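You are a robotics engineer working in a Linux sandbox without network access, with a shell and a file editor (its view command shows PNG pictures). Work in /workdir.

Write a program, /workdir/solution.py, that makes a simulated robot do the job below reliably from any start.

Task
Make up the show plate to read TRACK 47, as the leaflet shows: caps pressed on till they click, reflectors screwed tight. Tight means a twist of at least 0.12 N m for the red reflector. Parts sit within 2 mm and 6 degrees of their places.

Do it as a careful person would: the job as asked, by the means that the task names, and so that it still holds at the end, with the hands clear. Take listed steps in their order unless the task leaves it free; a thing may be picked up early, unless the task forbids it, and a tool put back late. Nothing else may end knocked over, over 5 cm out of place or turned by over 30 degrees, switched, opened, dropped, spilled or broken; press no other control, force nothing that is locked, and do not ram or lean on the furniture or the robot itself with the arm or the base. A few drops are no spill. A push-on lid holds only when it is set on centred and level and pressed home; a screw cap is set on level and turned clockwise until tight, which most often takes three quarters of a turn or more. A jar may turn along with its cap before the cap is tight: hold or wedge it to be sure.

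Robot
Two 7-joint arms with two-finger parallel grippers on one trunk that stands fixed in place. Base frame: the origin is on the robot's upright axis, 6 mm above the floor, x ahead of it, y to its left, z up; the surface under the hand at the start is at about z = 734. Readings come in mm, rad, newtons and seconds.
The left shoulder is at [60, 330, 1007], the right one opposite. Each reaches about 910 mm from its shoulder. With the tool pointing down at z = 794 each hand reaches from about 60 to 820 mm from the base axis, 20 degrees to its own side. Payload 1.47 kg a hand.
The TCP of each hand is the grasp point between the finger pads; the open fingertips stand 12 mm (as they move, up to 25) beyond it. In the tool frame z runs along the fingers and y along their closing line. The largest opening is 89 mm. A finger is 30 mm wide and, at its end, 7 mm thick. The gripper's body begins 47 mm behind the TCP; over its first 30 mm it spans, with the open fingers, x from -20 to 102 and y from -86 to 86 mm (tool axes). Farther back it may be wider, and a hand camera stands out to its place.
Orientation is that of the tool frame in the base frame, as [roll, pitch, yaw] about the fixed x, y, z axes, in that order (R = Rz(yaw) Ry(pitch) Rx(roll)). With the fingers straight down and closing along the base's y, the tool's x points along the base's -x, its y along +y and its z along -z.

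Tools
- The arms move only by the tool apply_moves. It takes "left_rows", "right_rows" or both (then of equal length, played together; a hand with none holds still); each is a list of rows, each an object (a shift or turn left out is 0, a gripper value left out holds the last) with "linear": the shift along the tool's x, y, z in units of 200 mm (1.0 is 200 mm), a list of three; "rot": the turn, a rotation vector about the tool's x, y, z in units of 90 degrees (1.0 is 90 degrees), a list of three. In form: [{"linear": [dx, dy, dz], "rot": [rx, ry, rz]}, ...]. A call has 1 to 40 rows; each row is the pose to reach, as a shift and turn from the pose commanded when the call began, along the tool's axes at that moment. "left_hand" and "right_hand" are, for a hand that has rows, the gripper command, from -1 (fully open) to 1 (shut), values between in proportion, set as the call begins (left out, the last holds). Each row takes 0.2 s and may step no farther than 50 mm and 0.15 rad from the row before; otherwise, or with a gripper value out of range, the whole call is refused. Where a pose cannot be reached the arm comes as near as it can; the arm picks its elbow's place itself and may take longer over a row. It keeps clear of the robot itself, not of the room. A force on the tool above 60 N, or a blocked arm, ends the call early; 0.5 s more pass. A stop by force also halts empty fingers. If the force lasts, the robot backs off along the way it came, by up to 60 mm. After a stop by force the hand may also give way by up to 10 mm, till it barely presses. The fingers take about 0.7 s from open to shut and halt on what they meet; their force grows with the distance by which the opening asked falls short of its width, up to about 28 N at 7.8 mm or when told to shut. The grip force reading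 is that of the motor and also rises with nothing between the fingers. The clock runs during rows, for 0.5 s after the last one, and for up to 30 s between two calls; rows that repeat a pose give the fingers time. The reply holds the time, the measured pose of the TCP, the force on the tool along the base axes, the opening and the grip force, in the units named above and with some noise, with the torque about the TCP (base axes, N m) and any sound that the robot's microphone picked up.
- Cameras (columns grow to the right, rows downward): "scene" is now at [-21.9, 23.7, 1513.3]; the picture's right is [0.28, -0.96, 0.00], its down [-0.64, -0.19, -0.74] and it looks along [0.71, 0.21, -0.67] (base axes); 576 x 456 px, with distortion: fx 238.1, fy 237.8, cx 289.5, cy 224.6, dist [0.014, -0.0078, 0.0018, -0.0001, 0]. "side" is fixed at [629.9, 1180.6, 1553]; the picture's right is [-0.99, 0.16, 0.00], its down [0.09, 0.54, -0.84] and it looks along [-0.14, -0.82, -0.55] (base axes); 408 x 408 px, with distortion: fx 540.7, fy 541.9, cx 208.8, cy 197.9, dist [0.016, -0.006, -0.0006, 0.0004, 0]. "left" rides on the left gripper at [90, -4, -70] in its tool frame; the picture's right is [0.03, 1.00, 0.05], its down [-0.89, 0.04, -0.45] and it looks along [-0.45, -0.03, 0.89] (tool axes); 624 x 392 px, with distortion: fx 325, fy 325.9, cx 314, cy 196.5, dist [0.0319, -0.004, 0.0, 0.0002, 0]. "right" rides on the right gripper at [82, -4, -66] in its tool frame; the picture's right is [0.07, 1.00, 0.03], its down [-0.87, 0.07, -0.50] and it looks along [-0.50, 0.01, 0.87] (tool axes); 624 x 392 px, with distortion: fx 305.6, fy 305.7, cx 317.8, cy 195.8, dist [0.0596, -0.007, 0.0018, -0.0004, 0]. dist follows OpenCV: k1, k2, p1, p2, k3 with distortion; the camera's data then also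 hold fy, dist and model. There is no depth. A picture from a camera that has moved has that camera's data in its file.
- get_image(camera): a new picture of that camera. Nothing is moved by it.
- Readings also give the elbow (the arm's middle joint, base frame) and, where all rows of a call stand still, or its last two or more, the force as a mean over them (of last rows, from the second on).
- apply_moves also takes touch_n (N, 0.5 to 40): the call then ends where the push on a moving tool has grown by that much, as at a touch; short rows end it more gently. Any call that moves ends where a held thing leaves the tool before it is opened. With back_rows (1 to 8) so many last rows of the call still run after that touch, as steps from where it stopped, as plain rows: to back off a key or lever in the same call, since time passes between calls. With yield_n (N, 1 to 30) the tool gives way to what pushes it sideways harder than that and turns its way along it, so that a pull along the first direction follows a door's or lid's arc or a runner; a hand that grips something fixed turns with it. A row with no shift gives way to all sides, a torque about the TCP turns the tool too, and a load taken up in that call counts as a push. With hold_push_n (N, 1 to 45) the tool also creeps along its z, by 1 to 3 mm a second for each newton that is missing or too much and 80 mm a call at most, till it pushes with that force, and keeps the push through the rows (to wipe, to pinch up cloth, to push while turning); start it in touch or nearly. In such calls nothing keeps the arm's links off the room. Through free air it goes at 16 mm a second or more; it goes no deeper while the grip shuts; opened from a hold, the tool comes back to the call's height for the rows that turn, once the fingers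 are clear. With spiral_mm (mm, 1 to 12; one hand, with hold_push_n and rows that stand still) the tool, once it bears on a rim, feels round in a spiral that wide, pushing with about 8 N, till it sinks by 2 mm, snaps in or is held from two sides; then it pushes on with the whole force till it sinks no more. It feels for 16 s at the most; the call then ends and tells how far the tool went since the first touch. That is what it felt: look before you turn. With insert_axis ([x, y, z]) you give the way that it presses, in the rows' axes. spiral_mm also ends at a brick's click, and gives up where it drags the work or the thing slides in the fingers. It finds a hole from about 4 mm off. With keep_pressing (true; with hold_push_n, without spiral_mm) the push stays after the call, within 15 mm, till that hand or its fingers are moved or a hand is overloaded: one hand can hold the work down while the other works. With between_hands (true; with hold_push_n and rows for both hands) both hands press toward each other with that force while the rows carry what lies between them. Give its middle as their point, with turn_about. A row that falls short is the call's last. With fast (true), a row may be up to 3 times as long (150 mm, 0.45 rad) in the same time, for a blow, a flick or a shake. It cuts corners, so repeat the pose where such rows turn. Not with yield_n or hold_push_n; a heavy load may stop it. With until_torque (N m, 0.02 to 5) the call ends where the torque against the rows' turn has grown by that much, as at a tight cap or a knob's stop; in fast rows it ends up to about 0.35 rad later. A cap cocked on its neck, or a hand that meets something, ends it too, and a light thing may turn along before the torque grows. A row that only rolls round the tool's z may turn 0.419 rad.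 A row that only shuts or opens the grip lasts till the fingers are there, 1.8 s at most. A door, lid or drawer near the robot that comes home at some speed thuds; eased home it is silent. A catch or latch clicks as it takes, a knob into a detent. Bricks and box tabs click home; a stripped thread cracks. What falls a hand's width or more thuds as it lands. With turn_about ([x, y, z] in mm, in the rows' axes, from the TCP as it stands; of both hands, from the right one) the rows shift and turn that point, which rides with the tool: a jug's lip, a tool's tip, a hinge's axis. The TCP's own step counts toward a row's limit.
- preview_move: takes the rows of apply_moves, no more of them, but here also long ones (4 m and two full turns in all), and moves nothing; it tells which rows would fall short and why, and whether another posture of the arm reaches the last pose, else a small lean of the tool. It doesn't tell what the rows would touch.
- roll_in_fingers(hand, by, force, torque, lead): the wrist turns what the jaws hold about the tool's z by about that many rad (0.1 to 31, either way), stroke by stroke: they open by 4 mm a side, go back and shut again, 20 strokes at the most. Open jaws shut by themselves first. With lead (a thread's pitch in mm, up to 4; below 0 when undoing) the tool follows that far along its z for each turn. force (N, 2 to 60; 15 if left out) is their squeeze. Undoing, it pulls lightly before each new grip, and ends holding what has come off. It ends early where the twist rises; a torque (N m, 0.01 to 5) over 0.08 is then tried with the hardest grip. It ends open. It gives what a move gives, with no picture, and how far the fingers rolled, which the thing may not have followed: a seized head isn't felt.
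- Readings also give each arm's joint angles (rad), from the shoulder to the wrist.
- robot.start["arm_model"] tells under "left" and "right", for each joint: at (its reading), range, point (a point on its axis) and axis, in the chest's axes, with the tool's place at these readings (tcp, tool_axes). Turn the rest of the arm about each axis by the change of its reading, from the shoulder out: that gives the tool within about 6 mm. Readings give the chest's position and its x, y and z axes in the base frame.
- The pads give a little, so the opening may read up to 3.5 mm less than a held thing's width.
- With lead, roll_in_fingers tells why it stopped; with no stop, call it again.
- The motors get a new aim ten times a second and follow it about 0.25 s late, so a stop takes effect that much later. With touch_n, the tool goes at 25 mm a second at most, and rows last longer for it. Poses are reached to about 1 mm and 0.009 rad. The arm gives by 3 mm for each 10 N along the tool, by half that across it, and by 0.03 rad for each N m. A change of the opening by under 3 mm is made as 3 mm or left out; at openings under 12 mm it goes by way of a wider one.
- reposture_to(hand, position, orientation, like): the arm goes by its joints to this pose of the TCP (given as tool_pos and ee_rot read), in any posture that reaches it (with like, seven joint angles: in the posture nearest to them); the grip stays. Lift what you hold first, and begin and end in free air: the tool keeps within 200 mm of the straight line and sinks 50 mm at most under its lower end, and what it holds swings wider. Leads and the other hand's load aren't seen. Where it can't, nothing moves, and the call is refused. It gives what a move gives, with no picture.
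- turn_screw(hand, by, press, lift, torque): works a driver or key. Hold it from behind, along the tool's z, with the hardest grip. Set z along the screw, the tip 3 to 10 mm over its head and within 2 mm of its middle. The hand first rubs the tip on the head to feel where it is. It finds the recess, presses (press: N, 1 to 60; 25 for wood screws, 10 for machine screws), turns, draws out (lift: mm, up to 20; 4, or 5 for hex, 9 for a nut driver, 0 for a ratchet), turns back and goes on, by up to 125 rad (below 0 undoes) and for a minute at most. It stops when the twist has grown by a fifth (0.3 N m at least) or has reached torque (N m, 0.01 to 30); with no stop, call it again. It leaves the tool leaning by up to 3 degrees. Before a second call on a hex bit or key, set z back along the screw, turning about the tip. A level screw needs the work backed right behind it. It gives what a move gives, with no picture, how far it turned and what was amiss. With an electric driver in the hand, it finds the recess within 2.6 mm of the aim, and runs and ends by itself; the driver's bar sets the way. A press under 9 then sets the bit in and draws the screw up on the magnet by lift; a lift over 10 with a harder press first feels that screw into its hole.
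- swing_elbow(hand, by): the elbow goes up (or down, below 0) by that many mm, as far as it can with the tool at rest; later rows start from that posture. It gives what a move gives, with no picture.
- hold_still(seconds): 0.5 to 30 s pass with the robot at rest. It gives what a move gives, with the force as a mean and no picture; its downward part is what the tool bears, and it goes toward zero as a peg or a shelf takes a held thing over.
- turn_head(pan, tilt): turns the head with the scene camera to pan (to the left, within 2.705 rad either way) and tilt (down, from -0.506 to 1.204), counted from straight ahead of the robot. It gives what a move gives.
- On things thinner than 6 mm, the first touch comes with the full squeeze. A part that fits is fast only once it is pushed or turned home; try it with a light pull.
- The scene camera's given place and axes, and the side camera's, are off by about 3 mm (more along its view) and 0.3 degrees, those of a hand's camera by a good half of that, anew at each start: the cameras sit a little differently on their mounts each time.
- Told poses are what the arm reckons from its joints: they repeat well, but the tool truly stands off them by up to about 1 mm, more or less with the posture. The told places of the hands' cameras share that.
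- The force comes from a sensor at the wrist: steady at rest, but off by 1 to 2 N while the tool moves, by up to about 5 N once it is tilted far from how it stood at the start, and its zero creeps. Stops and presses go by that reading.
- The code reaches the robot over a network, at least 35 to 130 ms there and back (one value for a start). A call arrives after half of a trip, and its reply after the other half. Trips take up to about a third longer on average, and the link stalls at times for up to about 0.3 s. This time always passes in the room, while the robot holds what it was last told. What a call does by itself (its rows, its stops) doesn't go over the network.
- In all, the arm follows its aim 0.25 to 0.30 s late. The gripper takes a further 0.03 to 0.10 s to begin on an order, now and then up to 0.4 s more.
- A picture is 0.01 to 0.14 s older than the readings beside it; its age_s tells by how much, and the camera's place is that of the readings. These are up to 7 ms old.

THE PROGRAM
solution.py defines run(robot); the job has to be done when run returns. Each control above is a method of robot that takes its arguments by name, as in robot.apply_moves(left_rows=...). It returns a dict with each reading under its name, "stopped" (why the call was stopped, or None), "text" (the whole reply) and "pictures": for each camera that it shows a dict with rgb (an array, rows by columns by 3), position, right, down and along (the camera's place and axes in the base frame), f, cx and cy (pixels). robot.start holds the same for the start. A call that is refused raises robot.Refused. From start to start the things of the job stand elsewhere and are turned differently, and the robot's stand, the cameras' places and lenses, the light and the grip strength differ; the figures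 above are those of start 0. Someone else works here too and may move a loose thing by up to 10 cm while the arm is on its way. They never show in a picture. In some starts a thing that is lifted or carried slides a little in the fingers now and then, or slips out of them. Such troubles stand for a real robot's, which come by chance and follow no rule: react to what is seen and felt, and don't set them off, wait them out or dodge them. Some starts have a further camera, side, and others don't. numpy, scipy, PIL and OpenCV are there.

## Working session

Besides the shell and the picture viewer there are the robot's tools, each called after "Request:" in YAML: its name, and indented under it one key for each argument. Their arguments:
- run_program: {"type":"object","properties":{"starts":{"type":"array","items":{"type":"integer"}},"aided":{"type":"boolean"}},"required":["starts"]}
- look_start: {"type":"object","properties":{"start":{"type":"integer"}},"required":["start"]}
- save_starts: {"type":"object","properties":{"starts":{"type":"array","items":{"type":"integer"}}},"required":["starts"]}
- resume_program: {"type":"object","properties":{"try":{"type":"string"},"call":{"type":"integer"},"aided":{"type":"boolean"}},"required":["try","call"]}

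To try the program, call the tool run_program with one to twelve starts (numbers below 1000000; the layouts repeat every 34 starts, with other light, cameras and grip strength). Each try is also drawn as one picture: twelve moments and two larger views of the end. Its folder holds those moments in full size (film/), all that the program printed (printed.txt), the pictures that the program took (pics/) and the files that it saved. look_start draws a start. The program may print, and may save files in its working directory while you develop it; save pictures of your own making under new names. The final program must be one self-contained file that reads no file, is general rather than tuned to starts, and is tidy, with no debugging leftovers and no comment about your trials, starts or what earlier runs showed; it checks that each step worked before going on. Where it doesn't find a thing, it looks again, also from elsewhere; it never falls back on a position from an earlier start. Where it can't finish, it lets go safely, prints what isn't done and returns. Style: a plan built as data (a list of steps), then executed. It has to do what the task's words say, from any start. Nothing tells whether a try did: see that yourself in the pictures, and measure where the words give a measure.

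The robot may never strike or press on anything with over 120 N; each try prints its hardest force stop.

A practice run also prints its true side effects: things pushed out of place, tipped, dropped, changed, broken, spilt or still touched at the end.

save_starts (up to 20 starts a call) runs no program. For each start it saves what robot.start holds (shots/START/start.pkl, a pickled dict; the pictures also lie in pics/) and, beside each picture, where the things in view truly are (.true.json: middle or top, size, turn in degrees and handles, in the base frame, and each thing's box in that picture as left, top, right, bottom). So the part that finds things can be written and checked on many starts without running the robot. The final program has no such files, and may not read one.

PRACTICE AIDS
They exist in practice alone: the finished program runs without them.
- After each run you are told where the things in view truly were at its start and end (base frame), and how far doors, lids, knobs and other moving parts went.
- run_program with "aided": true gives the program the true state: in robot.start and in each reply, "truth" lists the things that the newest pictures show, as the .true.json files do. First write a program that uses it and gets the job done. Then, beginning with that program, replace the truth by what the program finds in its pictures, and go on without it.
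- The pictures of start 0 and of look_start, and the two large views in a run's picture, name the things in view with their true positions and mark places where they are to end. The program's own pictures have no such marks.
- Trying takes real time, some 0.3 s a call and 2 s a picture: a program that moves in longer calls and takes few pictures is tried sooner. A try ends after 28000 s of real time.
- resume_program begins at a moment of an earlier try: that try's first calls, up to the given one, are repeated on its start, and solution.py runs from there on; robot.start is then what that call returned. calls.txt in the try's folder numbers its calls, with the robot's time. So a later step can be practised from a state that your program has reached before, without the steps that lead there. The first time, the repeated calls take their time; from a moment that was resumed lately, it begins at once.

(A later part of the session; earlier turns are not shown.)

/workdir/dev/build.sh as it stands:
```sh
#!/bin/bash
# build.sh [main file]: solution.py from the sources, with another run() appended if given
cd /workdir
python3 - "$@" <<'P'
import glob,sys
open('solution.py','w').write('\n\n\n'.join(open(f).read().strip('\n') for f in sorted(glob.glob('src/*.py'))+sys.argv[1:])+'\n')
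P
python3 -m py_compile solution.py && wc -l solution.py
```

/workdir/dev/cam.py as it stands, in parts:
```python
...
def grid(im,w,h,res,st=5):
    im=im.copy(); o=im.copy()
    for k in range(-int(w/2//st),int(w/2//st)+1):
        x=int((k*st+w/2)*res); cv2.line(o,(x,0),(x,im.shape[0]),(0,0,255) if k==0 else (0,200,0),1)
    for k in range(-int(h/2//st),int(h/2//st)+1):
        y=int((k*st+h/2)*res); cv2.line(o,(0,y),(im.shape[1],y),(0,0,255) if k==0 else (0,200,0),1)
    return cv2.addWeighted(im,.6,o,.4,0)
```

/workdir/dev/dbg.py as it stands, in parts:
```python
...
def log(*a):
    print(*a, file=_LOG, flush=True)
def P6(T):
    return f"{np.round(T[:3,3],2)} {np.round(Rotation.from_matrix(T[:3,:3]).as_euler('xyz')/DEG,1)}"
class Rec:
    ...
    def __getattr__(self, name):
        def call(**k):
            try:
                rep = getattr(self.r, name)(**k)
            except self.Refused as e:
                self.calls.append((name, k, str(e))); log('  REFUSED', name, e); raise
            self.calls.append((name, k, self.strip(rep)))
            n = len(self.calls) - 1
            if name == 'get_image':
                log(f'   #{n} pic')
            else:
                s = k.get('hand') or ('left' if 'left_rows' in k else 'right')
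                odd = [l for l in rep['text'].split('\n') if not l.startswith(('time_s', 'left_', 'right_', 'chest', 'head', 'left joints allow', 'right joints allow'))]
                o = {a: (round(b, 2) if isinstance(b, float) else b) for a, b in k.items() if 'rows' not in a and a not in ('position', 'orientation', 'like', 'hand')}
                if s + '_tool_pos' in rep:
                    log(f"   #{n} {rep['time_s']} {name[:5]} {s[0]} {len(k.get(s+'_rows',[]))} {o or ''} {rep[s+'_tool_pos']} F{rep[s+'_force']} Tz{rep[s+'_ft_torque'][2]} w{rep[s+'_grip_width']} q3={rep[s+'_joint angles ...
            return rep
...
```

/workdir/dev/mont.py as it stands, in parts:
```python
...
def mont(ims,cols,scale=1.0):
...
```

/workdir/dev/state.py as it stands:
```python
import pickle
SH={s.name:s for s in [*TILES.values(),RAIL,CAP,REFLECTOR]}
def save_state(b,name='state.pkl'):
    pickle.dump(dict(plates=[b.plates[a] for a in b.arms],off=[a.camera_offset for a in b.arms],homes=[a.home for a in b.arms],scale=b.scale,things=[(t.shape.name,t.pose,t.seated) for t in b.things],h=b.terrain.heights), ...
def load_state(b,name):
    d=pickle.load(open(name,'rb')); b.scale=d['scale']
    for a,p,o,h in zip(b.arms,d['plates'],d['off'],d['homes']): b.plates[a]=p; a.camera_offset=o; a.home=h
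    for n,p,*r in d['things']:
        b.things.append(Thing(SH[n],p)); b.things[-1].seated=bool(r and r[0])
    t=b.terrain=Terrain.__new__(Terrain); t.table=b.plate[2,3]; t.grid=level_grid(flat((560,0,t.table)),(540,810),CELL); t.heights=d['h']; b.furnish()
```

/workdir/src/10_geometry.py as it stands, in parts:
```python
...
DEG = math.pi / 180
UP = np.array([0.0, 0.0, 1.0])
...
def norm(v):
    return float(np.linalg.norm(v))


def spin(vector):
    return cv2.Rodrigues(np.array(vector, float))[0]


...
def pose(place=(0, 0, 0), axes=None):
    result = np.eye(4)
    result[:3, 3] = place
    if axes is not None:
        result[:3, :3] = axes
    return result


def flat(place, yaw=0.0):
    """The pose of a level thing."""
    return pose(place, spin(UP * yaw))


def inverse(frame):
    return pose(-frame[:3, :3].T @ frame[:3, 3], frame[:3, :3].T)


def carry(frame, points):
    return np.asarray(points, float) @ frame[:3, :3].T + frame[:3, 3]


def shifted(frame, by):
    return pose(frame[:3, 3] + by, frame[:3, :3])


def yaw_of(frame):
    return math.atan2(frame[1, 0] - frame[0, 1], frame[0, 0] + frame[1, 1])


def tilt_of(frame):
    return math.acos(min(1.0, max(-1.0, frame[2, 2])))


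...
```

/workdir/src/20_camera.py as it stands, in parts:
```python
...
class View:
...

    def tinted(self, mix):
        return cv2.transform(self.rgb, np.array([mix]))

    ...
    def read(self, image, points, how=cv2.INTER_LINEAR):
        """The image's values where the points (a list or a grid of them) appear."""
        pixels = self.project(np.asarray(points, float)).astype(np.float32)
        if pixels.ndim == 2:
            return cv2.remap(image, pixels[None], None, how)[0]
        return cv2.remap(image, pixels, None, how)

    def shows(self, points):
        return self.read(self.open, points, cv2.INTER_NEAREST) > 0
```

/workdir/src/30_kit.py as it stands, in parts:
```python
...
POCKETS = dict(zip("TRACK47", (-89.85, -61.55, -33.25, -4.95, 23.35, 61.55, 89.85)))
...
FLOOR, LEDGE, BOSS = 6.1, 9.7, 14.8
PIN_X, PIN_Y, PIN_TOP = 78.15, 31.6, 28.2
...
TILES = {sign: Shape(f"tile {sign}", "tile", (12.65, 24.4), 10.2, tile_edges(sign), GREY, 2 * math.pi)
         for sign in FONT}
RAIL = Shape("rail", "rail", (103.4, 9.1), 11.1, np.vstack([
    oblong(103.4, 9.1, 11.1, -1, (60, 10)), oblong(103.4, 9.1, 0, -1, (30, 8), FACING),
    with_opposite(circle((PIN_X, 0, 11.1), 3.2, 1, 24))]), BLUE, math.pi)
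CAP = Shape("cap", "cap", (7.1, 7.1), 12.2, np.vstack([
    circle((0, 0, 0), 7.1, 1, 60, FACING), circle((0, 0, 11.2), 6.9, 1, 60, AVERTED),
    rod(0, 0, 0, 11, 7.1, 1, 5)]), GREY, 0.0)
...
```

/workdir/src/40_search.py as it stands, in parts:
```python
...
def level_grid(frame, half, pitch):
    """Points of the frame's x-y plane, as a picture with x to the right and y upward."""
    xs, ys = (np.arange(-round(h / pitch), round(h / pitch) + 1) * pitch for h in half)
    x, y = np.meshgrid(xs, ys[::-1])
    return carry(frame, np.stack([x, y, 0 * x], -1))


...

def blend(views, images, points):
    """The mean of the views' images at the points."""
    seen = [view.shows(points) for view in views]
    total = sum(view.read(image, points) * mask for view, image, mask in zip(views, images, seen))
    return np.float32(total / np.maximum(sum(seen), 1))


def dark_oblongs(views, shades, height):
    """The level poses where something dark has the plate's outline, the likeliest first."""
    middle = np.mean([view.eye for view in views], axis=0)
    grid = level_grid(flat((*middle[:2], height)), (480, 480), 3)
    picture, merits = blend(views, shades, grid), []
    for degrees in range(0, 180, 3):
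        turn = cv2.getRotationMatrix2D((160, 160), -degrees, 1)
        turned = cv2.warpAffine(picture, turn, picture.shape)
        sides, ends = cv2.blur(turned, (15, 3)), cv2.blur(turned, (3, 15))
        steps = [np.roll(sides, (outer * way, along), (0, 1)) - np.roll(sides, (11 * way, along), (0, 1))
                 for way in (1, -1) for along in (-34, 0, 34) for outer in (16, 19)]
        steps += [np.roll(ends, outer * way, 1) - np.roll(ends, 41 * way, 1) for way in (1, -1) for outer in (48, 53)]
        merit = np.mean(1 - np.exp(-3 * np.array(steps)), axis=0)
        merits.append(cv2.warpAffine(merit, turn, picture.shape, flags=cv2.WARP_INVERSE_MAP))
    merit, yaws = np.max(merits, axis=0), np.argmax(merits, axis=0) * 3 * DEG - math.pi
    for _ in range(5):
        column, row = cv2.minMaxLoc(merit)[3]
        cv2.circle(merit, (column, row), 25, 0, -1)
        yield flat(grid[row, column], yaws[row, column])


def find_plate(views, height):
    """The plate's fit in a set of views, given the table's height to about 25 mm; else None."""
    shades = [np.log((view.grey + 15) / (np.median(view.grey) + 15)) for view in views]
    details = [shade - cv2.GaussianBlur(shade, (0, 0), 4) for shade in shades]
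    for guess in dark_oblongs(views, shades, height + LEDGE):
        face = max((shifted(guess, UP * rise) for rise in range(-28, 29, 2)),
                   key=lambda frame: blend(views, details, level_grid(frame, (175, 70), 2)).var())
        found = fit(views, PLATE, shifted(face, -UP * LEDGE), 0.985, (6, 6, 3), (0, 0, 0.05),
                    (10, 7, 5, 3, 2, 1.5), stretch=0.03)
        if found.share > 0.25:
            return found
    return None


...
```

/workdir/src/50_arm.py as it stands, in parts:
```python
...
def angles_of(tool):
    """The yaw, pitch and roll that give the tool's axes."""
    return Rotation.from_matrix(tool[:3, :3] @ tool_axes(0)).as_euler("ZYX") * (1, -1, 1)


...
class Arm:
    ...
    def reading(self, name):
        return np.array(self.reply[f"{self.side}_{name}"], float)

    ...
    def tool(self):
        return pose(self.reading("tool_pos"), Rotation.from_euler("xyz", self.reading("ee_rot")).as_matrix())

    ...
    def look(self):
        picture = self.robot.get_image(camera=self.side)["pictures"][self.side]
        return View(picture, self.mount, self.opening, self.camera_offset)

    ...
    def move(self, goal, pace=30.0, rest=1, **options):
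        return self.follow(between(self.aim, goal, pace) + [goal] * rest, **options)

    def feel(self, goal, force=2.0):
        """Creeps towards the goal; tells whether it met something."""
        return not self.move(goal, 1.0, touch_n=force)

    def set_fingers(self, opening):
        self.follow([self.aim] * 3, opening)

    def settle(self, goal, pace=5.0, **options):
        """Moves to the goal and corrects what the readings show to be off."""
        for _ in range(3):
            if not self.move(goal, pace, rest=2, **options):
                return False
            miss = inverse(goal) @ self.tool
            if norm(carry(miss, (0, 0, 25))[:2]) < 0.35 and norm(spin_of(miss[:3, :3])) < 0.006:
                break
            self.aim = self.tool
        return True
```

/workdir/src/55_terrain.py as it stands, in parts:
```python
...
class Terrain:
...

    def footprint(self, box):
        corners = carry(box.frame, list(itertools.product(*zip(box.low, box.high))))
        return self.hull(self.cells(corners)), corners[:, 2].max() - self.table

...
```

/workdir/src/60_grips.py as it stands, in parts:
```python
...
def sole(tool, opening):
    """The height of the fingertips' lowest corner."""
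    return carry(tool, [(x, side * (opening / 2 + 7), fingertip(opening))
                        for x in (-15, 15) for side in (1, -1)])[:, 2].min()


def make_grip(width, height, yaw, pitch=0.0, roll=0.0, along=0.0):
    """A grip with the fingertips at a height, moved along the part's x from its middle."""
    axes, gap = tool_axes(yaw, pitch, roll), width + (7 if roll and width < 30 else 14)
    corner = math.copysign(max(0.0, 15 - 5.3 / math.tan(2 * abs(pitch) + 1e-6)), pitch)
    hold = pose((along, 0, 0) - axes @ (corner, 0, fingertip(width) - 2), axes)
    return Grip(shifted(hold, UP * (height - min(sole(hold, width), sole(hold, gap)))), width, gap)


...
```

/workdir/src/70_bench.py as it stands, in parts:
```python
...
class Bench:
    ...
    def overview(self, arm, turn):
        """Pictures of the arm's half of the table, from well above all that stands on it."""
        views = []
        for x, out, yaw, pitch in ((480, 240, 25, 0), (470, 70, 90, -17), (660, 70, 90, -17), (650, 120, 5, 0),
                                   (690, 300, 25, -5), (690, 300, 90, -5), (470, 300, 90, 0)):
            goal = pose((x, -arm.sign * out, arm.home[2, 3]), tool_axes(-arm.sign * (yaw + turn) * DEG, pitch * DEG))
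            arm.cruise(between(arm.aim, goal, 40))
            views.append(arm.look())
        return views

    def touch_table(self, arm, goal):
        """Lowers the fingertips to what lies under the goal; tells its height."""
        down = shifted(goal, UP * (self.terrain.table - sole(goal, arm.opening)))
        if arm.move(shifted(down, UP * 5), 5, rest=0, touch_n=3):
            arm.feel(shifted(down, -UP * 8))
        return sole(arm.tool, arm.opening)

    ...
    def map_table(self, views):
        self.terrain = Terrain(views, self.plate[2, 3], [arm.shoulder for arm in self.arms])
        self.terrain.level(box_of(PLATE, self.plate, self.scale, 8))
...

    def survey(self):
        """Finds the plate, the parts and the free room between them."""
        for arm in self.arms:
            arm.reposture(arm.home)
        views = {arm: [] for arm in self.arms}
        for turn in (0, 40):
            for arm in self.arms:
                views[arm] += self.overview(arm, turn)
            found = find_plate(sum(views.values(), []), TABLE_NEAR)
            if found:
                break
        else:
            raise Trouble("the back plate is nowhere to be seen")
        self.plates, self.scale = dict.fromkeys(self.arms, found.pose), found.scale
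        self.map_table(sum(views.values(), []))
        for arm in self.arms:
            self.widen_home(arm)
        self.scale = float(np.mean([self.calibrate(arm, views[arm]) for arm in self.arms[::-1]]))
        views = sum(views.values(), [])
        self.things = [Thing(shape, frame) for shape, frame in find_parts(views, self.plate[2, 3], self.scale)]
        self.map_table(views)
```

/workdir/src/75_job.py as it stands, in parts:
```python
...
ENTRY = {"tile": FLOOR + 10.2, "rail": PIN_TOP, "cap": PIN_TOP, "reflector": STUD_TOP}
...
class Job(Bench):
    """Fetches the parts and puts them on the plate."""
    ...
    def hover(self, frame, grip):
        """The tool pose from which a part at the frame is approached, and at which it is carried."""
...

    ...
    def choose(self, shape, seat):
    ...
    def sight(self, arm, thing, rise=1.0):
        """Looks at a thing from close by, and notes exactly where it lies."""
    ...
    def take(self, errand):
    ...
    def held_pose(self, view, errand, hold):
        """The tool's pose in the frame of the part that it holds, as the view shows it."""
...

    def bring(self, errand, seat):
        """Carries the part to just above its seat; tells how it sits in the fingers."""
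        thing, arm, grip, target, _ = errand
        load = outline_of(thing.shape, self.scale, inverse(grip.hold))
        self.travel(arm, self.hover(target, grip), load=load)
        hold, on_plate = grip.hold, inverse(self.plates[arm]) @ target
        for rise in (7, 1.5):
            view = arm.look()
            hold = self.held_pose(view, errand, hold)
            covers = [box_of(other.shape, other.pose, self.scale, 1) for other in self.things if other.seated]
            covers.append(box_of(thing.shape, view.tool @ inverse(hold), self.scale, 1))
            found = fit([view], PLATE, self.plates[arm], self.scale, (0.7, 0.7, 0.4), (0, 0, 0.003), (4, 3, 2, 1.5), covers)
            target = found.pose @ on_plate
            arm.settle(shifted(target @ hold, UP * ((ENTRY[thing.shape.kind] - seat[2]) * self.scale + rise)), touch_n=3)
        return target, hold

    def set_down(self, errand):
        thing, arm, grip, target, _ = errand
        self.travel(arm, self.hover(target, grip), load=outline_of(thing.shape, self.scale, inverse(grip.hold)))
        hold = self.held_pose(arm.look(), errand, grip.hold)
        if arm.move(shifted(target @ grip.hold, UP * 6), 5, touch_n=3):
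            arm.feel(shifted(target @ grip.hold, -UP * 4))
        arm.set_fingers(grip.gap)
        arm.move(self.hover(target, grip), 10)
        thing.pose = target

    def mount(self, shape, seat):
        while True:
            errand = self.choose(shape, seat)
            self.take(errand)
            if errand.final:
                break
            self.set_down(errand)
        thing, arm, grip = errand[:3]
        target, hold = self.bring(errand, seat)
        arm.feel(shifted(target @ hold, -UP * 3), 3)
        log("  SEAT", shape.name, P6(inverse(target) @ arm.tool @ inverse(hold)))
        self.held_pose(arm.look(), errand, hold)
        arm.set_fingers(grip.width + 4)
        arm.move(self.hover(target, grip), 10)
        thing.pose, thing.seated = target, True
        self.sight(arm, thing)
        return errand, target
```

```bash
cd /workdir && sed -i 's/; the commanded pose now lies on the row.s line, as far along as the tool got//; s/the force on the tool changed by as much as was asked/touch/' runs/015_start1/log.txt; sed -n '1,45p' runs/015_start1/log.txt | grep -v ' pic' | cut -c1-200; grep -E 'SEAT|==' runs/015_start1/log.txt; tail -28 runs/015_start1/log.txt | grep -v ' pic'| cut -c1-200
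```

```text
== T
   #3 158.3 apply l 9 {'left_hand': -0.27} [437.1, 348.6, 822.9] F[-0.3, -0.2, 0.0] Tz-0.02 w56.8 q3=-0.347 
   #4 159.4 apply l 2 {'left_hand': -0.27} [432.3, 354.6, 799.6] F[0.1, -0.5, 0.0] Tz-0.02 w56.8 q3=-0.353 
  fit[sight] tile T share 0.95/167 d [ 0.64  0.27 -0.55] [ 0.   0.  -0.1] at [425.5 359.6 729.7] s0.9997 
   #6 160.6 apply l 2  [431.6, 354.3, 799.9] F[0.0, -0.4, -0.2] Tz-0.02 w56.8 q3=-0.353 
   #7 163.1 apply l 9 {'touch_n': 3} [432.0, 353.7, 756.6] F[0.0, -0.3, 0.1] Tz-0.01 w56.8 q3=-0.318 
   #8 165.2 apply l 14 {'touch_n': 2.0} [432.4, 354.0, 751.6] F[-0.2, -0.3, 0.5] Tz-0.02 w56.8 q3=-0.311 stopped in row 7 (left hand): touch
  fit[sight] tile T share 0.69/167 d [-0.64  0.04 -0.03] [ 0.   0.  -0.2] at [425.9 359.2 730.3] s0.9997 
   #10 166.5 apply l 2  [431.9, 354.1, 758.0] F[0.0, -0.3, -0.1] Tz-0.02 w56.8 q3=-0.319 
   #11 168.1 apply l 3 {'left_hand': 0.27} [431.9, 354.1, 758.0] F[-0.2, -0.3, -0.1] Tz-0.02 w42.9 q3=-0.319 
   #12 170.0 apply l 6  [432.2, 353.9, 800.0] F[0.0, -0.3, -0.2] Tz-0.02 w42.9 q3=-0.344 
   #13 172.7 apply l 9  [489.0, 259.4, 799.8] F[-0.1, -0.4, -0.2] Tz-0.02 w42.9 q3=-0.265 
   #14 175.2 apply l 9  [553.3, 154.7, 799.8] F[-0.1, -0.1, -0.3] Tz-0.02 w42.9 q3=-0.318 
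   #15 176.8 apply l 5  [581.6, 107.8, 799.9] F[-0.2, -0.4, -0.2] Tz-0.02 w42.9 q3=-0.361 
  fit[held_pose] tile T share 0.68/142 d [-0.36  0.35  0.08] [ 0.1 -0.7 -0. ] at [581.5  99.7 772.3] s0.9997 
  fit[bring] plate share 0.72/199 d [ 0.04 -0.17  0.43] [-0.  0. -0.] at [583.7  10.7 730.6] s0.9997 
   #17 179.0 apply l 6 {'touch_n': 3} [581.6, 106.7, 781.9] F[-0.2, -0.2, -0.2] Tz-0.02 w42.9 q3=-0.379 
   #18 180.3 apply l 3 {'touch_n': 3} [582.5, 109.0, 781.0] F[-0.2, -0.2, -0.2] Tz-0.01 w42.9 q3=-0.379 
   #19 181.6 apply l 3 {'touch_n': 3} [583.5, 107.7, 782.0] F[-0.2, -0.2, -0.2] Tz-0.02 w42.9 q3=-0.379 
  fit[held_pose] tile T share 0.75/142 d [-0.07  0.    0.07] [ 0. -0. -0.] at [583.5 100.  754.3] s0.9997 
  fit[bring] plate share 0.85/156 d [-0.11  0.14  0.43] [-0.  0. -0.] at [584.1  10.9 730.6] s0.9997 
   #21 183.3 apply l 4 {'touch_n': 3} [583.4, 107.7, 776.6] F[-0.3, 0.0, 0.0] Tz-0.01 w42.9 q3=-0.377 
   #22 184.6 apply l 3 {'touch_n': 3} [582.5, 108.7, 775.8] F[0.1, -0.1, 0.0] Tz-0.01 w42.9 q3=-0.375 
   #23 185.8 apply l 3 {'touch_n': 3} [583.8, 108.7, 776.7] F[-0.2, -0.2, -0.1] Tz-0.01 w42.9 q3=-0.374 
   #24 189.1 apply l 17 {'touch_n': 3} [583.9, 107.4, 767.9] F[-0.3, 0.0, 0.3] Tz-0.01 w42.9 q3=-0.367 stopped in row 13 (left hand): touch
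  SEAT tile T [0.83 0.52 3.41] [-0.  -0.  -0.2]
  fit[held_pose] tile T share 0.77/142 d [-0.03  0.    0.06] [ 0.  0. -0.] at [584.   99.5 740.2] s0.9997 
   #26 190.8 apply l 3 {'left_hand': -0.05} [584.0, 107.4, 767.9] F[0.0, -0.1, -0.1] Tz-0.01 w46.7 q3=-0.367 
   #27 192.4 apply l 5  [583.9, 107.9, 799.7] F[0.0, 0.2, 0.0] Tz-0.01 w46.7 q3=-0.384 
  fit[sight] tile T share 0.60/167 d [1.7  0.47 1.17] [0.  0.  1.1] at [584.1  99.  737.9] s0.9997 
== R
   #29 195.4 apply l 9 {'left_hand': -0.27} [441.1, 236.5, 799.5] F[-0.4, -0.2, -0.5] Tz-0.02 w56.8 q3=-0.494 
   #30 196.6 apply l 3 {'left_hand': -0.27} [405.6, 268.5, 799.8] F[0.2, 0.0, -0.5] Tz-0.02 w56.8 q3=-0.529 
  fit[sight] tile R share 0.98/233 d [0.04 0.02 0.41] [0.  0.  0.1] at [404.7 266.3 730.6] s0.9997 
   #32 197.9 apply l 2  [405.9, 268.4, 799.8] F[-0.1, -0.2, -0.4] Tz-0.02 w56.8 q3=-0.529 
   #33 200.3 apply l 9 {'touch_n': 3} [406.4, 268.4, 755.7] F[0.1, -0.1, -0.2] Tz-0.01 w56.8 q3=-0.492 
== T
  SEAT tile T [0.83 0.52 3.41] [-0.  -0.  -0.2]
== R
  SEAT tile R [0.53 0.03 0.69] [-0.1  0.3  0.2]
== A
  SEAT tile A [0.01 0.33 1.5 ] [ 0.1 -0.3  0.2]
== C
  SEAT tile C [0.17 0.25 0.57] [ 0.1  0.2 -0. ]
== K
  SEAT tile K [ 0.32 -0.34  0.83] [ 0.  -0.   0.2]
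== 4
  SEAT tile 4 [0.11 0.37 1.74] [ 0.2 -0.1  0.1]
== 7
  SEAT tile 7 [ 0.26 -0.25  0.68] [-0.   0.1  0.1]
== rail
  SEAT rail [-0.22 -0.04  2.37] [ 0.1  0.2 -0. ]
== rail
  fit[sight] rail share 0.98/170 d [-0.64 -0.16 -0.44] [ 0.   0.  -0.2] at [664.6  30.9 729.5] s0.9997 
   #206 455.2 apply l 2  [664.7, 31.3, 801.7] F[0.0, -0.3, -0.4] Tz-0.01 w32.0 q3=-0.278 
   #207 457.7 apply l 9 {'touch_n': 3} [664.2, 30.8, 759.3] F[0.3, -0.1, -0.4] Tz-0.01 w32.0 q3=-0.258 
   #208 459.7 apply l 14 {'touch_n': 2.0} [664.2, 31.1, 754.3] F[0.2, -0.3, -0.2] Tz-0.01 w32.0 q3=-0.257 stopped in row 7 (left hand): touch
  fit[sight] rail share 0.77/104 d [ 0.12  0.09 -0.04] [0. 0. 0.] at [664.7  30.8 729.9] s0.9997 
   #210 461.0 apply l 2  [664.4, 31.1, 759.3] F[0.0, -0.4, -0.4] Tz-0.01 w32.0 q3=-0.258 
   #211 462.4 apply l 3 {'left_hand': 0.82} [664.4, 31.1, 759.3] F[-0.2, -0.1, -0.3] Tz-0.03 w17.9 q3=-0.258 
   #212 464.3 apply l 6  [664.4, 30.6, 802.3] F[0.0, -0.3, -1.2] Tz-0.01 w17.9 q3=-0.26 
   #213 466.0 apply l 5  [615.4, 10.8, 802.4] F[0.2, -0.4, -1.3] Tz-0.02 w17.9 q3=-0.234 
  fit[held_pose] rail share 0.82/72 d [ 0.2  -0.23 -0.24] [ 0.   0.6 -0.1] at [615.5  10.7 772.1] s0.9997 
  fit[bring] plate share 0.53/32 d [-0.24  0.14 -0.04] [ 0.  0. -0.] at [584.1  11.  730.1] s0.9997 
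   #215 467.7 apply l 4 {'touch_n': 3} [615.6, 11.7, 795.5] F[0.0, -0.3, -1.4] Tz0.0 w17.9 q3=-0.227 
  fit[held_pose] rail share 0.82/72 d [ 0.05 -0.   -0.12] [-0.  0. -0.] at [615.2  11.5 765.3] s0.9997 
  fit[bring] plate share 0.46/39 d [-0.42 -0.19  0.03] [ 0.  0. -0.] at [583.7  11.2 730.2] s0.9997 
   #217 469.4 apply l 4 {'touch_n': 3} [615.4, 11.8, 789.6] F[0.1, -0.3, -1.3] Tz-0.01 w17.9 q3=-0.225 
   #218 474.2 apply l 24 {'touch_n': 3} [615.5, 12.0, 772.3] F[0.1, -0.7, 0.4] Tz-0.01 w17.9 q3=-0.218 stopped in row 21 (left hand): touch
  SEAT rail [-0.22 -0.04  2.37] [ 0.1  0.2 -0. ]
  fit[held_pose] rail share 0.80/74 d [-0.89  0.05 -0.12] [ 0.  -0.  -0.1] at [615.3  12.5 742.1] s0.9997 
   #220 475.9 apply l 3 {'left_hand': 0.5} [615.5, 12.0, 772.4] F[0.1, -0.6, -0.1] Tz-0.01 w22.4 q3=-0.216 
   #221 477.4 apply l 4  [615.5, 11.5, 802.1] F[0.3, -0.6, -0.4] Tz-0.01 w22.4 q3=-0.223 
  fit[sight] rail share 0.84/170 d [-1.02  0.29  0.88] [ 0.   0.  -0.1] at [615.6  12.4 740.7] s0.9997 
== rail
```

```bash
cd /workdir; python3 - <<'E'
s=open('src/50_arm.py').read()
s=s[:s.index("\n    def settle(")]
a=s.index("    def feel("); b=s.index("    def set_fingers(")
s=s[:a]+'''    def feel(self, goal, near, beyond):
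        """Sinks to the goal, creeping from near above it, till it bears lightly on something.

        Tells how far above the goal that is.
        """
        high = self.aim[2, 3] > goal[2, 3] + near + 2
        if not (high and not self.move(shifted(goal, UP * near), 5, rest=0, touch_n=3)):
            self.move(shifted(goal, -UP * beyond), 1, touch_n=2.5)
        if self.reply["stopped"]:
            self.move(shifted(self.aim, -UP * 1.7))
        return self.tool[2, 3] - goal[2, 3]

'''+s[b:]
open('src/50_arm.py','w').write(s)
s=open('src/70_bench.py').read()
s=s.replace('''        down = shifted(goal, UP * (self.terrain.table - sole(goal, arm.opening)))
        if arm.move(shifted(down, UP * 5), 5, rest=0, touch_n=3):
            arm.feel(shifted(down, -UP * 8))
''','''        arm.feel(shifted(goal, UP * (self.terrain.table - sole(goal, arm.opening))), 5, 8)
''')
s=s.replace('''        self.map_table(views)
''','''        self.map_table(views)
        self.terrain.carve_slopes(views)
''')
open('src/70_bench.py','w').write(s)
s=open('src/55_terrain.py').read()
s=s.replace('''    def footprint(''','''    def carve_slopes(self, views):
        """Frees the air over printed cards, which lean back from a straight edge of the bare table."""
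        outlines = cv2.findContours(np.uint8(self.heights == 0), cv2.RETR_EXTERNAL, cv2.CHAIN_APPROX_NONE)[0]
        columns, rows = cv2.approxPolyDP(max(outlines, key=len), 3, True)[:, 0].T
        corners = self.grid[rows, columns]
        for start, end in zip(corners, np.roll(corners, 1, axis=0)):
            half = norm(end - start) / 2
            foot = flat((start + end) / 2, math.atan2(*(end - start)[1::-1]))
            slope = slope_behind(views, foot, half) if half > 70 else None
            if slope is not None:
                x, y, _ = np.moveaxis(carry(inverse(foot), self.grid), -1, 0)
                height = (slope[:3, 3] - self.grid) @ slope[:3, 2] / slope[2, 2] + 6
                behind = (np.abs(x) < half + 10) & (y > -10)
                self.heights[behind] = np.minimum(self.heights, np.maximum(height, 10))[behind]

    def footprint(''')
open('src/55_terrain.py','w').write(s)
s=open('src/20_camera.py').read()
s=s.replace('''    def tinted(''','''    @functools.cached_property
    def shade(self):
        return np.log((self.grey + 15) / (np.median(self.grey) + 15))

    @functools.cached_property
    def detail(self):
        return cv2.GaussianBlur(self.shade, (0, 0), 1) - cv2.GaussianBlur(self.shade, (0, 0), 5)

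    def tinted(''')
open('src/20_camera.py','w').write(s)
s=open('src/40_search.py').read()
a=s.index("def blend("); b=s.index("def dark_oblongs(")
s=s[:a]+'''def agreement(views, points):
    """How alike the views are, up to 1, where a grid of points appears in them."""
    seen = np.array([view.shows(points) for view in views])
    count = seen.sum(0)
    values = np.array([view.read(view.detail, points) for view in views]) * seen * (count > 1)
    power = (values ** 2).sum(0)
    return np.sum((values.sum(0) ** 2 - power) / np.maximum(count - 1, 1)) / (power.sum() + 1e-4 * count.size)


def slope_behind(views, foot, half):
    """The frame of a printed face that rises behind the foot's x axis; else None."""
    views = [view for view in views if view.shows(carry(foot, [(0, 30, 50)]))[0]][:6]
    if len(views) < 2:
        return None
    faces = [foot @ pose((0, back, 0), spin((rise * DEG, 0, 0))) @ pose((0, 70, 0))
             for rise in range(35, 86, 5) for back in range(-10, 21, 5)]
    merits = [agreement(views, level_grid(face, (min(half, 180), 60), 4)) for face in faces]
    return faces[np.argmax(merits)] if max(merits) > np.median(merits) + 0.35 else None


'''+s[b:]
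s=s.replace("def dark_oblongs(views, shades, height)","def dark_oblongs(views, height)").replace("dark_oblongs(views, shades, height + LEDGE)","dark_oblongs(views, height + LEDGE)")
s=s.replace('''    picture, merits = blend(views, shades, grid), []
''','''    picture = np.float32(sum(view.read(view.shade, grid) * view.shows(grid) for view in views)
                         / np.maximum(sum(view.shows(grid) for view in views), 1))
    merits = []
''')
s=s.replace('''    shades = [np.log((view.grey + 15) / (np.median(view.grey) + 15)) for view in views]
    details = [shade - cv2.GaussianBlur(shade, (0, 0), 4) for shade in shades]
''','').replace("blend(views, details, level_grid(frame, (175, 70), 2)).var()","agreement(views, level_grid(frame, (175, 70), 2))")
open('src/40_search.py','w').write(s)
E
cat > dev/replay.py <<'E'
from env import *
class End(BaseException): pass
class Replay:
    class Refused(Exception): pass
    def __init__(self,d,first=0):
        self.d=d; self.C=pickle.load(open(d+'/calls.pkl','rb')); self.n=0; self.first=first; self.start=self.full(0)
    def full(self,n):
        r=self.C[n][2]
        if isinstance(r,str): raise self.Refused(r)
        r=dict(r); r['pictures']={c:dict(p) for c,p in r['pictures'].items()}
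        for c,p in r['pictures'].items():
            im=cv2.imread(f'{self.d}/pics/{n+self.first:03d}_{c}.png'); p['rgb']=None if im is None else im[...,::-1]
        return r
    def __getattr__(self,name):
        def call(**k):
            self.n+=1
            if self.n>=len(self.C) or self.C[self.n][0]!=name: raise End(f'{self.n} {name}')
            return self.full(self.n)
        return call
exec(open('dev/state.py').read())
def hmap(h):
    im=cv2.applyColorMap(np.uint8(np.clip(h,0,255)),cv2.COLORMAP_JET); im[h==0]=0; return np.rot90(im)
E
cat > dev/t7.py <<'E'
from replay import *
import env
o=env.slope_behind
def sb(v,f,h):
    M=[]; oa=env.agreement
    def ag(*a): M.append(oa(*a)); return M[-1]
    env.agreement=ag; t=time.time(); r=o(v,f,h); env.agreement=oa
    print(f[:2,3],round(yaw_of(f)/DEG),round(h),M and (round(max(M),2),round(np.median(M),2)),r is not None and round(tilt_of(r)/DEG),round(time.time()-t,1)); return r
env.slope_behind=sb
R=Replay('runs/014_start1'); R.C=[c for i,c in enumerate(R.C) for k in range(1+(i in(68,95)))]
idx=[i for i in range(99) for k in range(1+(i in(68,95)))]
of=R.full; C0=pickle.load(open(R.d+'/calls.pkl','rb')); R0=Replay(R.d); R.full=lambda n:R0.full(idx[n])
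b=Job(R); b.survey(); save_state(b,'runs/014_start1/state.pkl')
cv2.imwrite('dev/m1.png',mont([hmap(b.terrain.heights)],1,1.5))
E
cd dev; python3 t7.py
```

```text
[ WARN:0@0.324] global loadsave.cpp:275 findDecoder imread_('runs/014_start1/pics/005_left.png'): can't open/read file: check file path/integrity
Traceback (most recent call last):
  File "/workdir/dev/t7.py", line 13, in <module>
    b=Job(R); b.survey(); save_state(b,'runs/014_start1/state.pkl')
              ~~~~~~~~^^
  File "/workdir/src/70_bench.py", line 142, in survey
    views[arm] += self.overview(arm, turn)
                  ~~~~~~~~~~~~~^^^^^^^^^^^
  File "/workdir/src/70_bench.py", line 94, in overview
    views.append(arm.look())
                 ~~~~~~~~^^
  File "/workdir/src/50_arm.py", line 71, in look
    return View(picture, self.mount, self.opening, self.camera_offset)
  File "/workdir/src/20_camera.py", line 14, in __init__
    self.grey = self.rgb.mean(2)
                ~~~~~~~~~~~~~^^^
numpy.exceptions.AxisError: axis 2 is out of bounds for array of dimension 2
```

View /workdir/dev/m1.png

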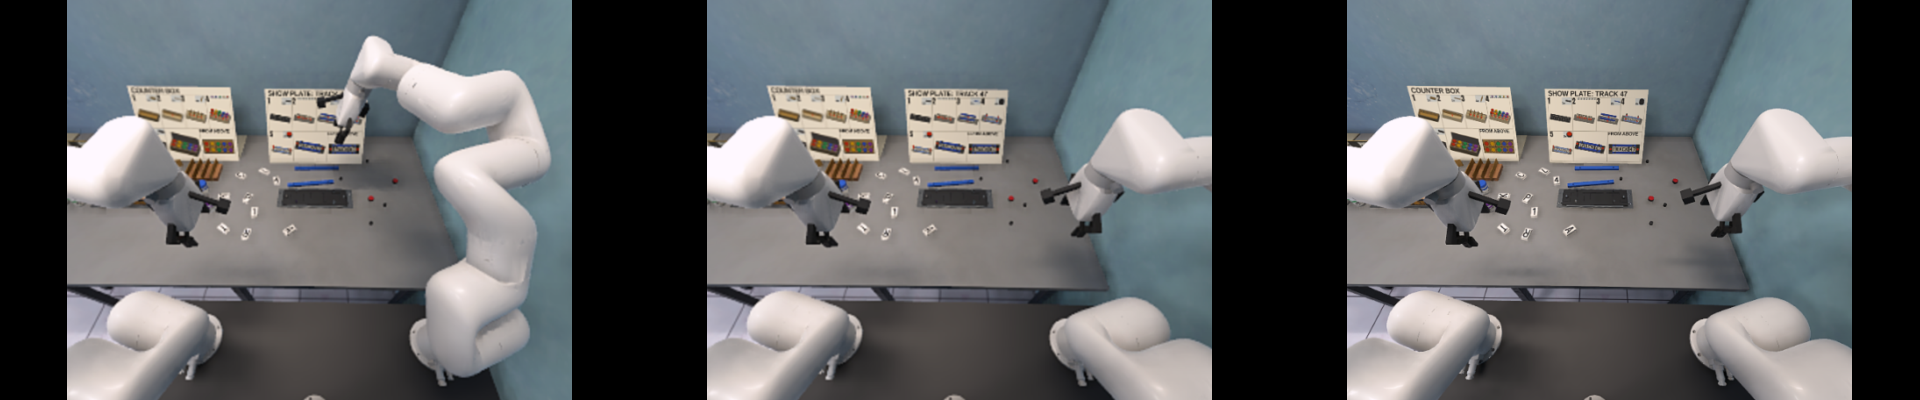

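```bash
cd /workdir && ls runs/014_start1/pics/*.png | xargs -n1 basename | tr '\n' ' '; grep pic runs/014_start1/log.txt | tr -d ' \npic'; echo; ls runs/015_start1/pics/*.png | wc -l; grep -c pic runs/015_start1/log.txt;  ls runs/015_start1/pics/*.png | head -5
```

```text
000_left.png 000_right.png 000_scene.png 000_side.png 006_left.png 011_left.png 014_left.png 019_left.png 021_left.png 025_left.png 027_left.png 031_right.png 036_right.png 039_right.png 044_right.png 046_right.png 050_right.png 052_right.png 056_right.png 059_right.png 062_right.png 066_right.png 071_right.png 073_right.png 090_left.png 093_left.png 096_left.png 100_left.png 105_left.png 107_left.png #5#9#12#16#18#21#23#26#30#33#37#39#42#44#47#49#52#55#59#61#74#76#79#82#86#88
53
53
runs/015_start1/pics/122_left.png
runs/015_start1/pics/123_right.png
runs/015_start1/pics/126_left.png
runs/015_start1/pics/131_left.png
runs/015_start1/pics/139_left.png
```

```bash
cd /workdir && python3 - <<'E'
s=open('dev/replay.py').read()
s=s.replace("self.first=first; self.start","fs=sorted((f for f in glob.glob(d+'/pics/*.png') if '/000_' not in f),key=lambda f:int(f.split('/')[-1].split('_')[0])); self.files=dict(zip([i for i,c in enumerate(self.C) if c[0]=='get_image'],fs)); self.start")
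s=s.replace("im=cv2.imread(f'{self.d}/pics/{n+self.first:03d}_{c}.png');","im=cv2.imread(self.files[n] if n else f'{self.d}/pics/000_{c}.png');")
open('dev/replay.py','w').write(s)
E
cd dev; python3 t7.py
```

```text
[366.5 796.5] -4 155 [] False 0.0
[108.5 549. ] 72 223 [] False 0.0
[42.5 -1.5] 90 338 [] False 0.0
[ 126.5 -417. ] 137 114 [] False 0.0
[ 525.5 -496.5] 180 317 (np.float64(0.86), np.float64(0.59)) False 0.1
[ 923.  -490.5] -175 81 [] False 0.0
[1005.5 -385.5] -91 98 [] False 0.0
[ 887.  -217.5] 1 78 (np.float64(0.19), np.float64(0.12)) False 0.0
[792.5 -63. ] -89 144 (np.float64(0.88), np.float64(0.2)) 60 0.1
[792.5 156. ] -91 75 (np.float64(0.91), np.float64(0.27)) 60 0.0
[891.5 238.5] -176 98 (np.float64(0.22), np.float64(-0.0)) False 0.0
[909.5 375. ] -2 101 (np.float64(0.55), np.float64(0.06)) 85 0.0
[668. 528.] -82 82 (np.float64(0.65), np.float64(0.54)) False 0.0
[521.  697.5] -90 88 (np.float64(0.85), np.float64(0.53)) False 0.0
```

View /workdir/dev/m1.png

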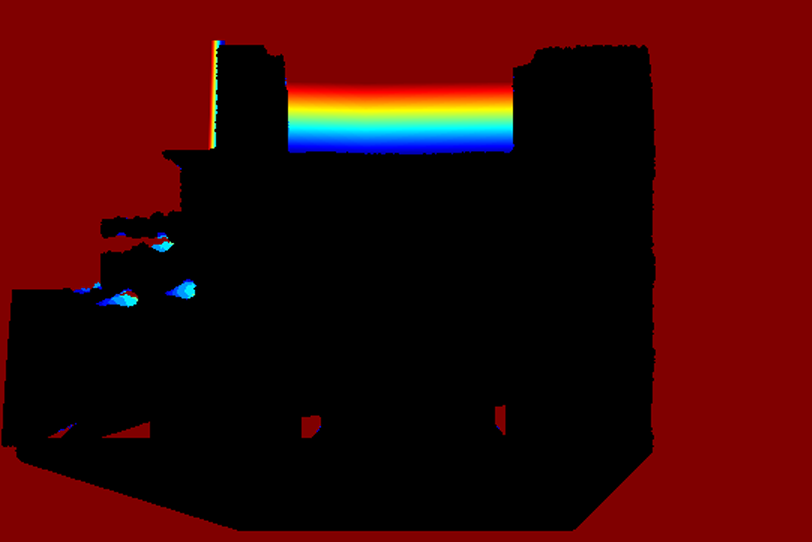

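```bash
cd /workdir && python3 - <<'E'
s=open('src/70_bench.py').read()
s=s.replace("(690, 300, 90, -5), (470, 300, 90, 0)):","(690, 300, 90, -5), (470, 190, 160, 0), (470, 300, 90, 0)):")
open('src/70_bench.py','w').write(s)
s=open('src/40_search.py').read()
s=s.replace("max(merits) > np.median(merits) + 0.35","max(merits) > max(0.65, np.median(merits) + 0.35)")
open('src/40_search.py','w').write(s)
s=open('src/75_job.py').read()
s=s.replace("arm.settle(shifted(target @ hold, UP * ((ENTRY[thing.shape.kind] - seat[2]) * self.scale + rise)), touch_n=3)","arm.move(shifted(target @ hold, UP * ((ENTRY[thing.shape.kind] - seat[2]) * self.scale + rise)), 5, touch_n=3)")
s=s.replace('''        if arm.move(shifted(target @ grip.hold, UP * 6), 5, touch_n=3):
            arm.feel(shifted(target @ grip.hold, -UP * 4))
''','''        arm.feel(target @ grip.hold, 6, 4)
''')
s=s[:s.index("    def mount(")]+'''    def insert(self, arm, goal, limit):
        """Lowers a held part till it is less than limit above the goal, feeling about if it catches."""
        nudge = np.zeros(3)
        for attempt in range(9):
            if arm.feel(shifted(goal, nudge), 30, 3) < limit:
                return True
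            miss = (arm.tool - goal)[:3, 3] * (1, 1, 0)
            nudge = spin(UP * 2.4 * attempt) @ (0.2 * attempt, 0, 0) - 0.5 * (miss - nudge)
            arm.move(shifted(arm.aim, UP * 4), rest=0)
            arm.move(shifted(goal, nudge + UP * (arm.aim - goal)[2, 3]), rest=0)
        return False

    def fetch(self, shape, seat):
        while True:
            errand = self.choose(shape, seat)
            self.take(errand)
            if errand.final:
                return errand
            self.set_down(errand)

    def mount(self, shape, seat):
        errand = self.fetch(shape, seat)
        thing, arm, grip = errand[:3]
        target, hold = self.bring(errand, seat)
        self.insert(arm, target @ hold, 2.2 if shape.kind == "tile" else 4)
        log("  SEAT", shape.name, P6(inverse(target) @ arm.tool @ inverse(hold)))
        self.held_pose(arm.look(), errand, hold)
        arm.move(shifted(arm.aim, UP * 1.7), rest=0)
        arm.set_fingers(grip.width + 5)
        arm.move(self.hover(target, grip), 10)
        thing.pose, thing.seated = target, True
        self.sight(arm, thing)
        return errand, target
'''
open('src/75_job.py','w').write(s)
s=open('dev/dbg.py').read()
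s=s.replace("' | '.join(odd))","' | '.join(odd).replace('the force on the tool changed by as much as was asked','touch').replace(\"; the commanded pose now lies on the row's line, as far along as the tool got\",'').replace('stopped in row','row').replace(' (left hand)','').replace(' (right hand)',''))")
open('dev/dbg.py','w').write(s)
E
cat > dev/main_x.py <<'E'
def run(robot):
    b=Job(robot); load_state(b,'/workdir/runs/014_start1/state.pkl')
    for s,x in POCKETS.items():
        log('==',s); b.mount(TILES[s],(x,0,FLOOR))
    for y in (PIN_Y,-PIN_Y):
        log('== rail'); b.mount(RAIL,(0,y,LEDGE))
    save_state(b)
    log('== cap')
    seat=(PIN_X,-PIN_Y,20.8)
    e=b.fetch(CAP,seat); target,hold=b.bring(e,seat); a=e.arm
    log(a.feel(target@hold,30,3)); a.look()
    for k in range(6):
        a.move(shifted(a.aim,-UP*1.5)); log(a.tool[2,3]-(target@hold)[2,3])
    b.held_pose(a.look(),e,hold)
    a.move(pose(a.tool[:3,3],a.aim[:3,:3])); a.set_fingers(e.grip.gap); a.move(b.hover(target,e.grip),10); a.look(); a.set_fingers(0)
    g=target@make_grip(0,12.2,angles_of(hold)[0]).hold
    log(a.feel(g,10,3))
    for k in range(14):
        a.move(shifted(a.aim,-UP*1.5)); log(sole(a.tool,0)-b.plates[a][2,3])
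        if a.reading('force')[2]>45: break
    a.move(b.hover(target,e.grip),10); a.set_fingers(50); a.look()
E
dev/build.sh dev/state.py dev/main_x.py dev/dbg.py
```

```text
1257 solution.py
```

Request:
resume_program:
  try: "014_start1"
  call: 98

```text
start 1: the program crashed; ended at 386 s after 173 calls; force stops 0; side effects: none; picture: runs/016_start1/film.png
truly, at the start (base frame, mm): letter t tile middle [427.0, 360.0, 736.0], turned 143.0 degrees; letter r tile middle [406.0, 266.0, 736.0], turned 77.0 degrees; letter a tile middle [424.0, 105.0, 736.0], turned -141.0 degrees; letter c tile middle [708.0, 352.0, 736.0], turned -28.0 degrees; letter k tile middle [586.0, 399.0, 736.0], turned 4.0 degrees; figure four tile middle [682.0, 185.0, 736.0], turned -79.0 degrees; figure seven tile middle [738.0, 250.0, 736.0], turned 150.0 degrees; clamp rail middle [665.0, 30.0, 736.0], turned -83.0 degrees; clamp rail middle [763.0, 5.0, 736.0], turned 92.0 degrees; black push cap middle [553.0, -280.0, 737.0], turned -169.0 degrees; black push cap middle [815.0, -238.0, 737.0], turned -152.0 degrees; black push cap middle [698.0, -105.0, 737.0], turned 129.0 degrees; black push cap middle [462.0, -211.0, 737.0], turned 52.0 degrees; red reflector middle [683.0, -345.0, 739.0], turned 37.0 degrees; red reflector middle [580.0, -225.0, 739.0], turned 152.0 degrees; show plate back middle [585.0, 10.0, 746.0], turned -90.0 degrees
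truly, at the end (base frame, mm): letter t tile middle [584.0, 100.0, 742.0], turned -90.0 degrees; letter r tile middle [584.0, 72.0, 742.0], turned -90.0 degrees; letter a tile middle [584.0, 43.0, 742.0], turned -90.0 degrees; letter c tile middle [584.0, 14.0, 742.0], turned -90.0 degrees; letter k tile middle [483.0, 8.0, 736.0], turned 0.0 degrees; figure four tile middle [682.0, 185.0, 736.0], turned -79.0 degrees; figure seven tile middle [738.0, 250.0, 736.0], turned 150.0 degrees; clamp rail middle [665.0, 30.0, 736.0], turned -83.0 degrees; clamp rail middle [763.0, 5.0, 736.0], turned 92.0 degrees; black push cap middle [553.0, -280.0, 737.0], turned -169.0 degrees; black push cap middle [698.0, -105.0, 737.0], turned 129.0 degrees; black push cap middle [462.0, -211.0, 737.0], turned 52.0 degrees; red reflector middle [683.0, -345.0, 739.0], turned 37.0 degrees; red reflector middle [580.0, -225.0, 739.0], turned 152.0 degrees; show plate back middle [584.0, 10.0, 746.0], turned -90.0 degrees; figure one tile middle [506.0, 255.0, 736.0], turned -84.0 degrees
Traceback (most recent call last):
  File "solution.py", line 1255, in run
    _run(rec)
    ~~~~^^^^^
  File "solution.py", line 1192, in run
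    log('==',s); b.mount(TILES[s],(x,0,FLOOR))
                 ~~~~~~~^^^^^^^^^^^^^^^^^^^^^^
  File "solution.py", line 1163, in mount
    errand = self.fetch(shape, seat)
  File "solution.py", line 1157, in fetch
    self.take(errand)
    ~~~~~~~~~^^^^^^^^
  File "solution.py", line 1099, in take
    self.sight(arm, thing)
    ~~~~~~~~~~^^^^^^^^^^^^
  File "solution.py", line 1091, in sight
    raise Moved(f"the {thing.shape.name} has moved")
<run_path>.Moved: the tile K has moved
```

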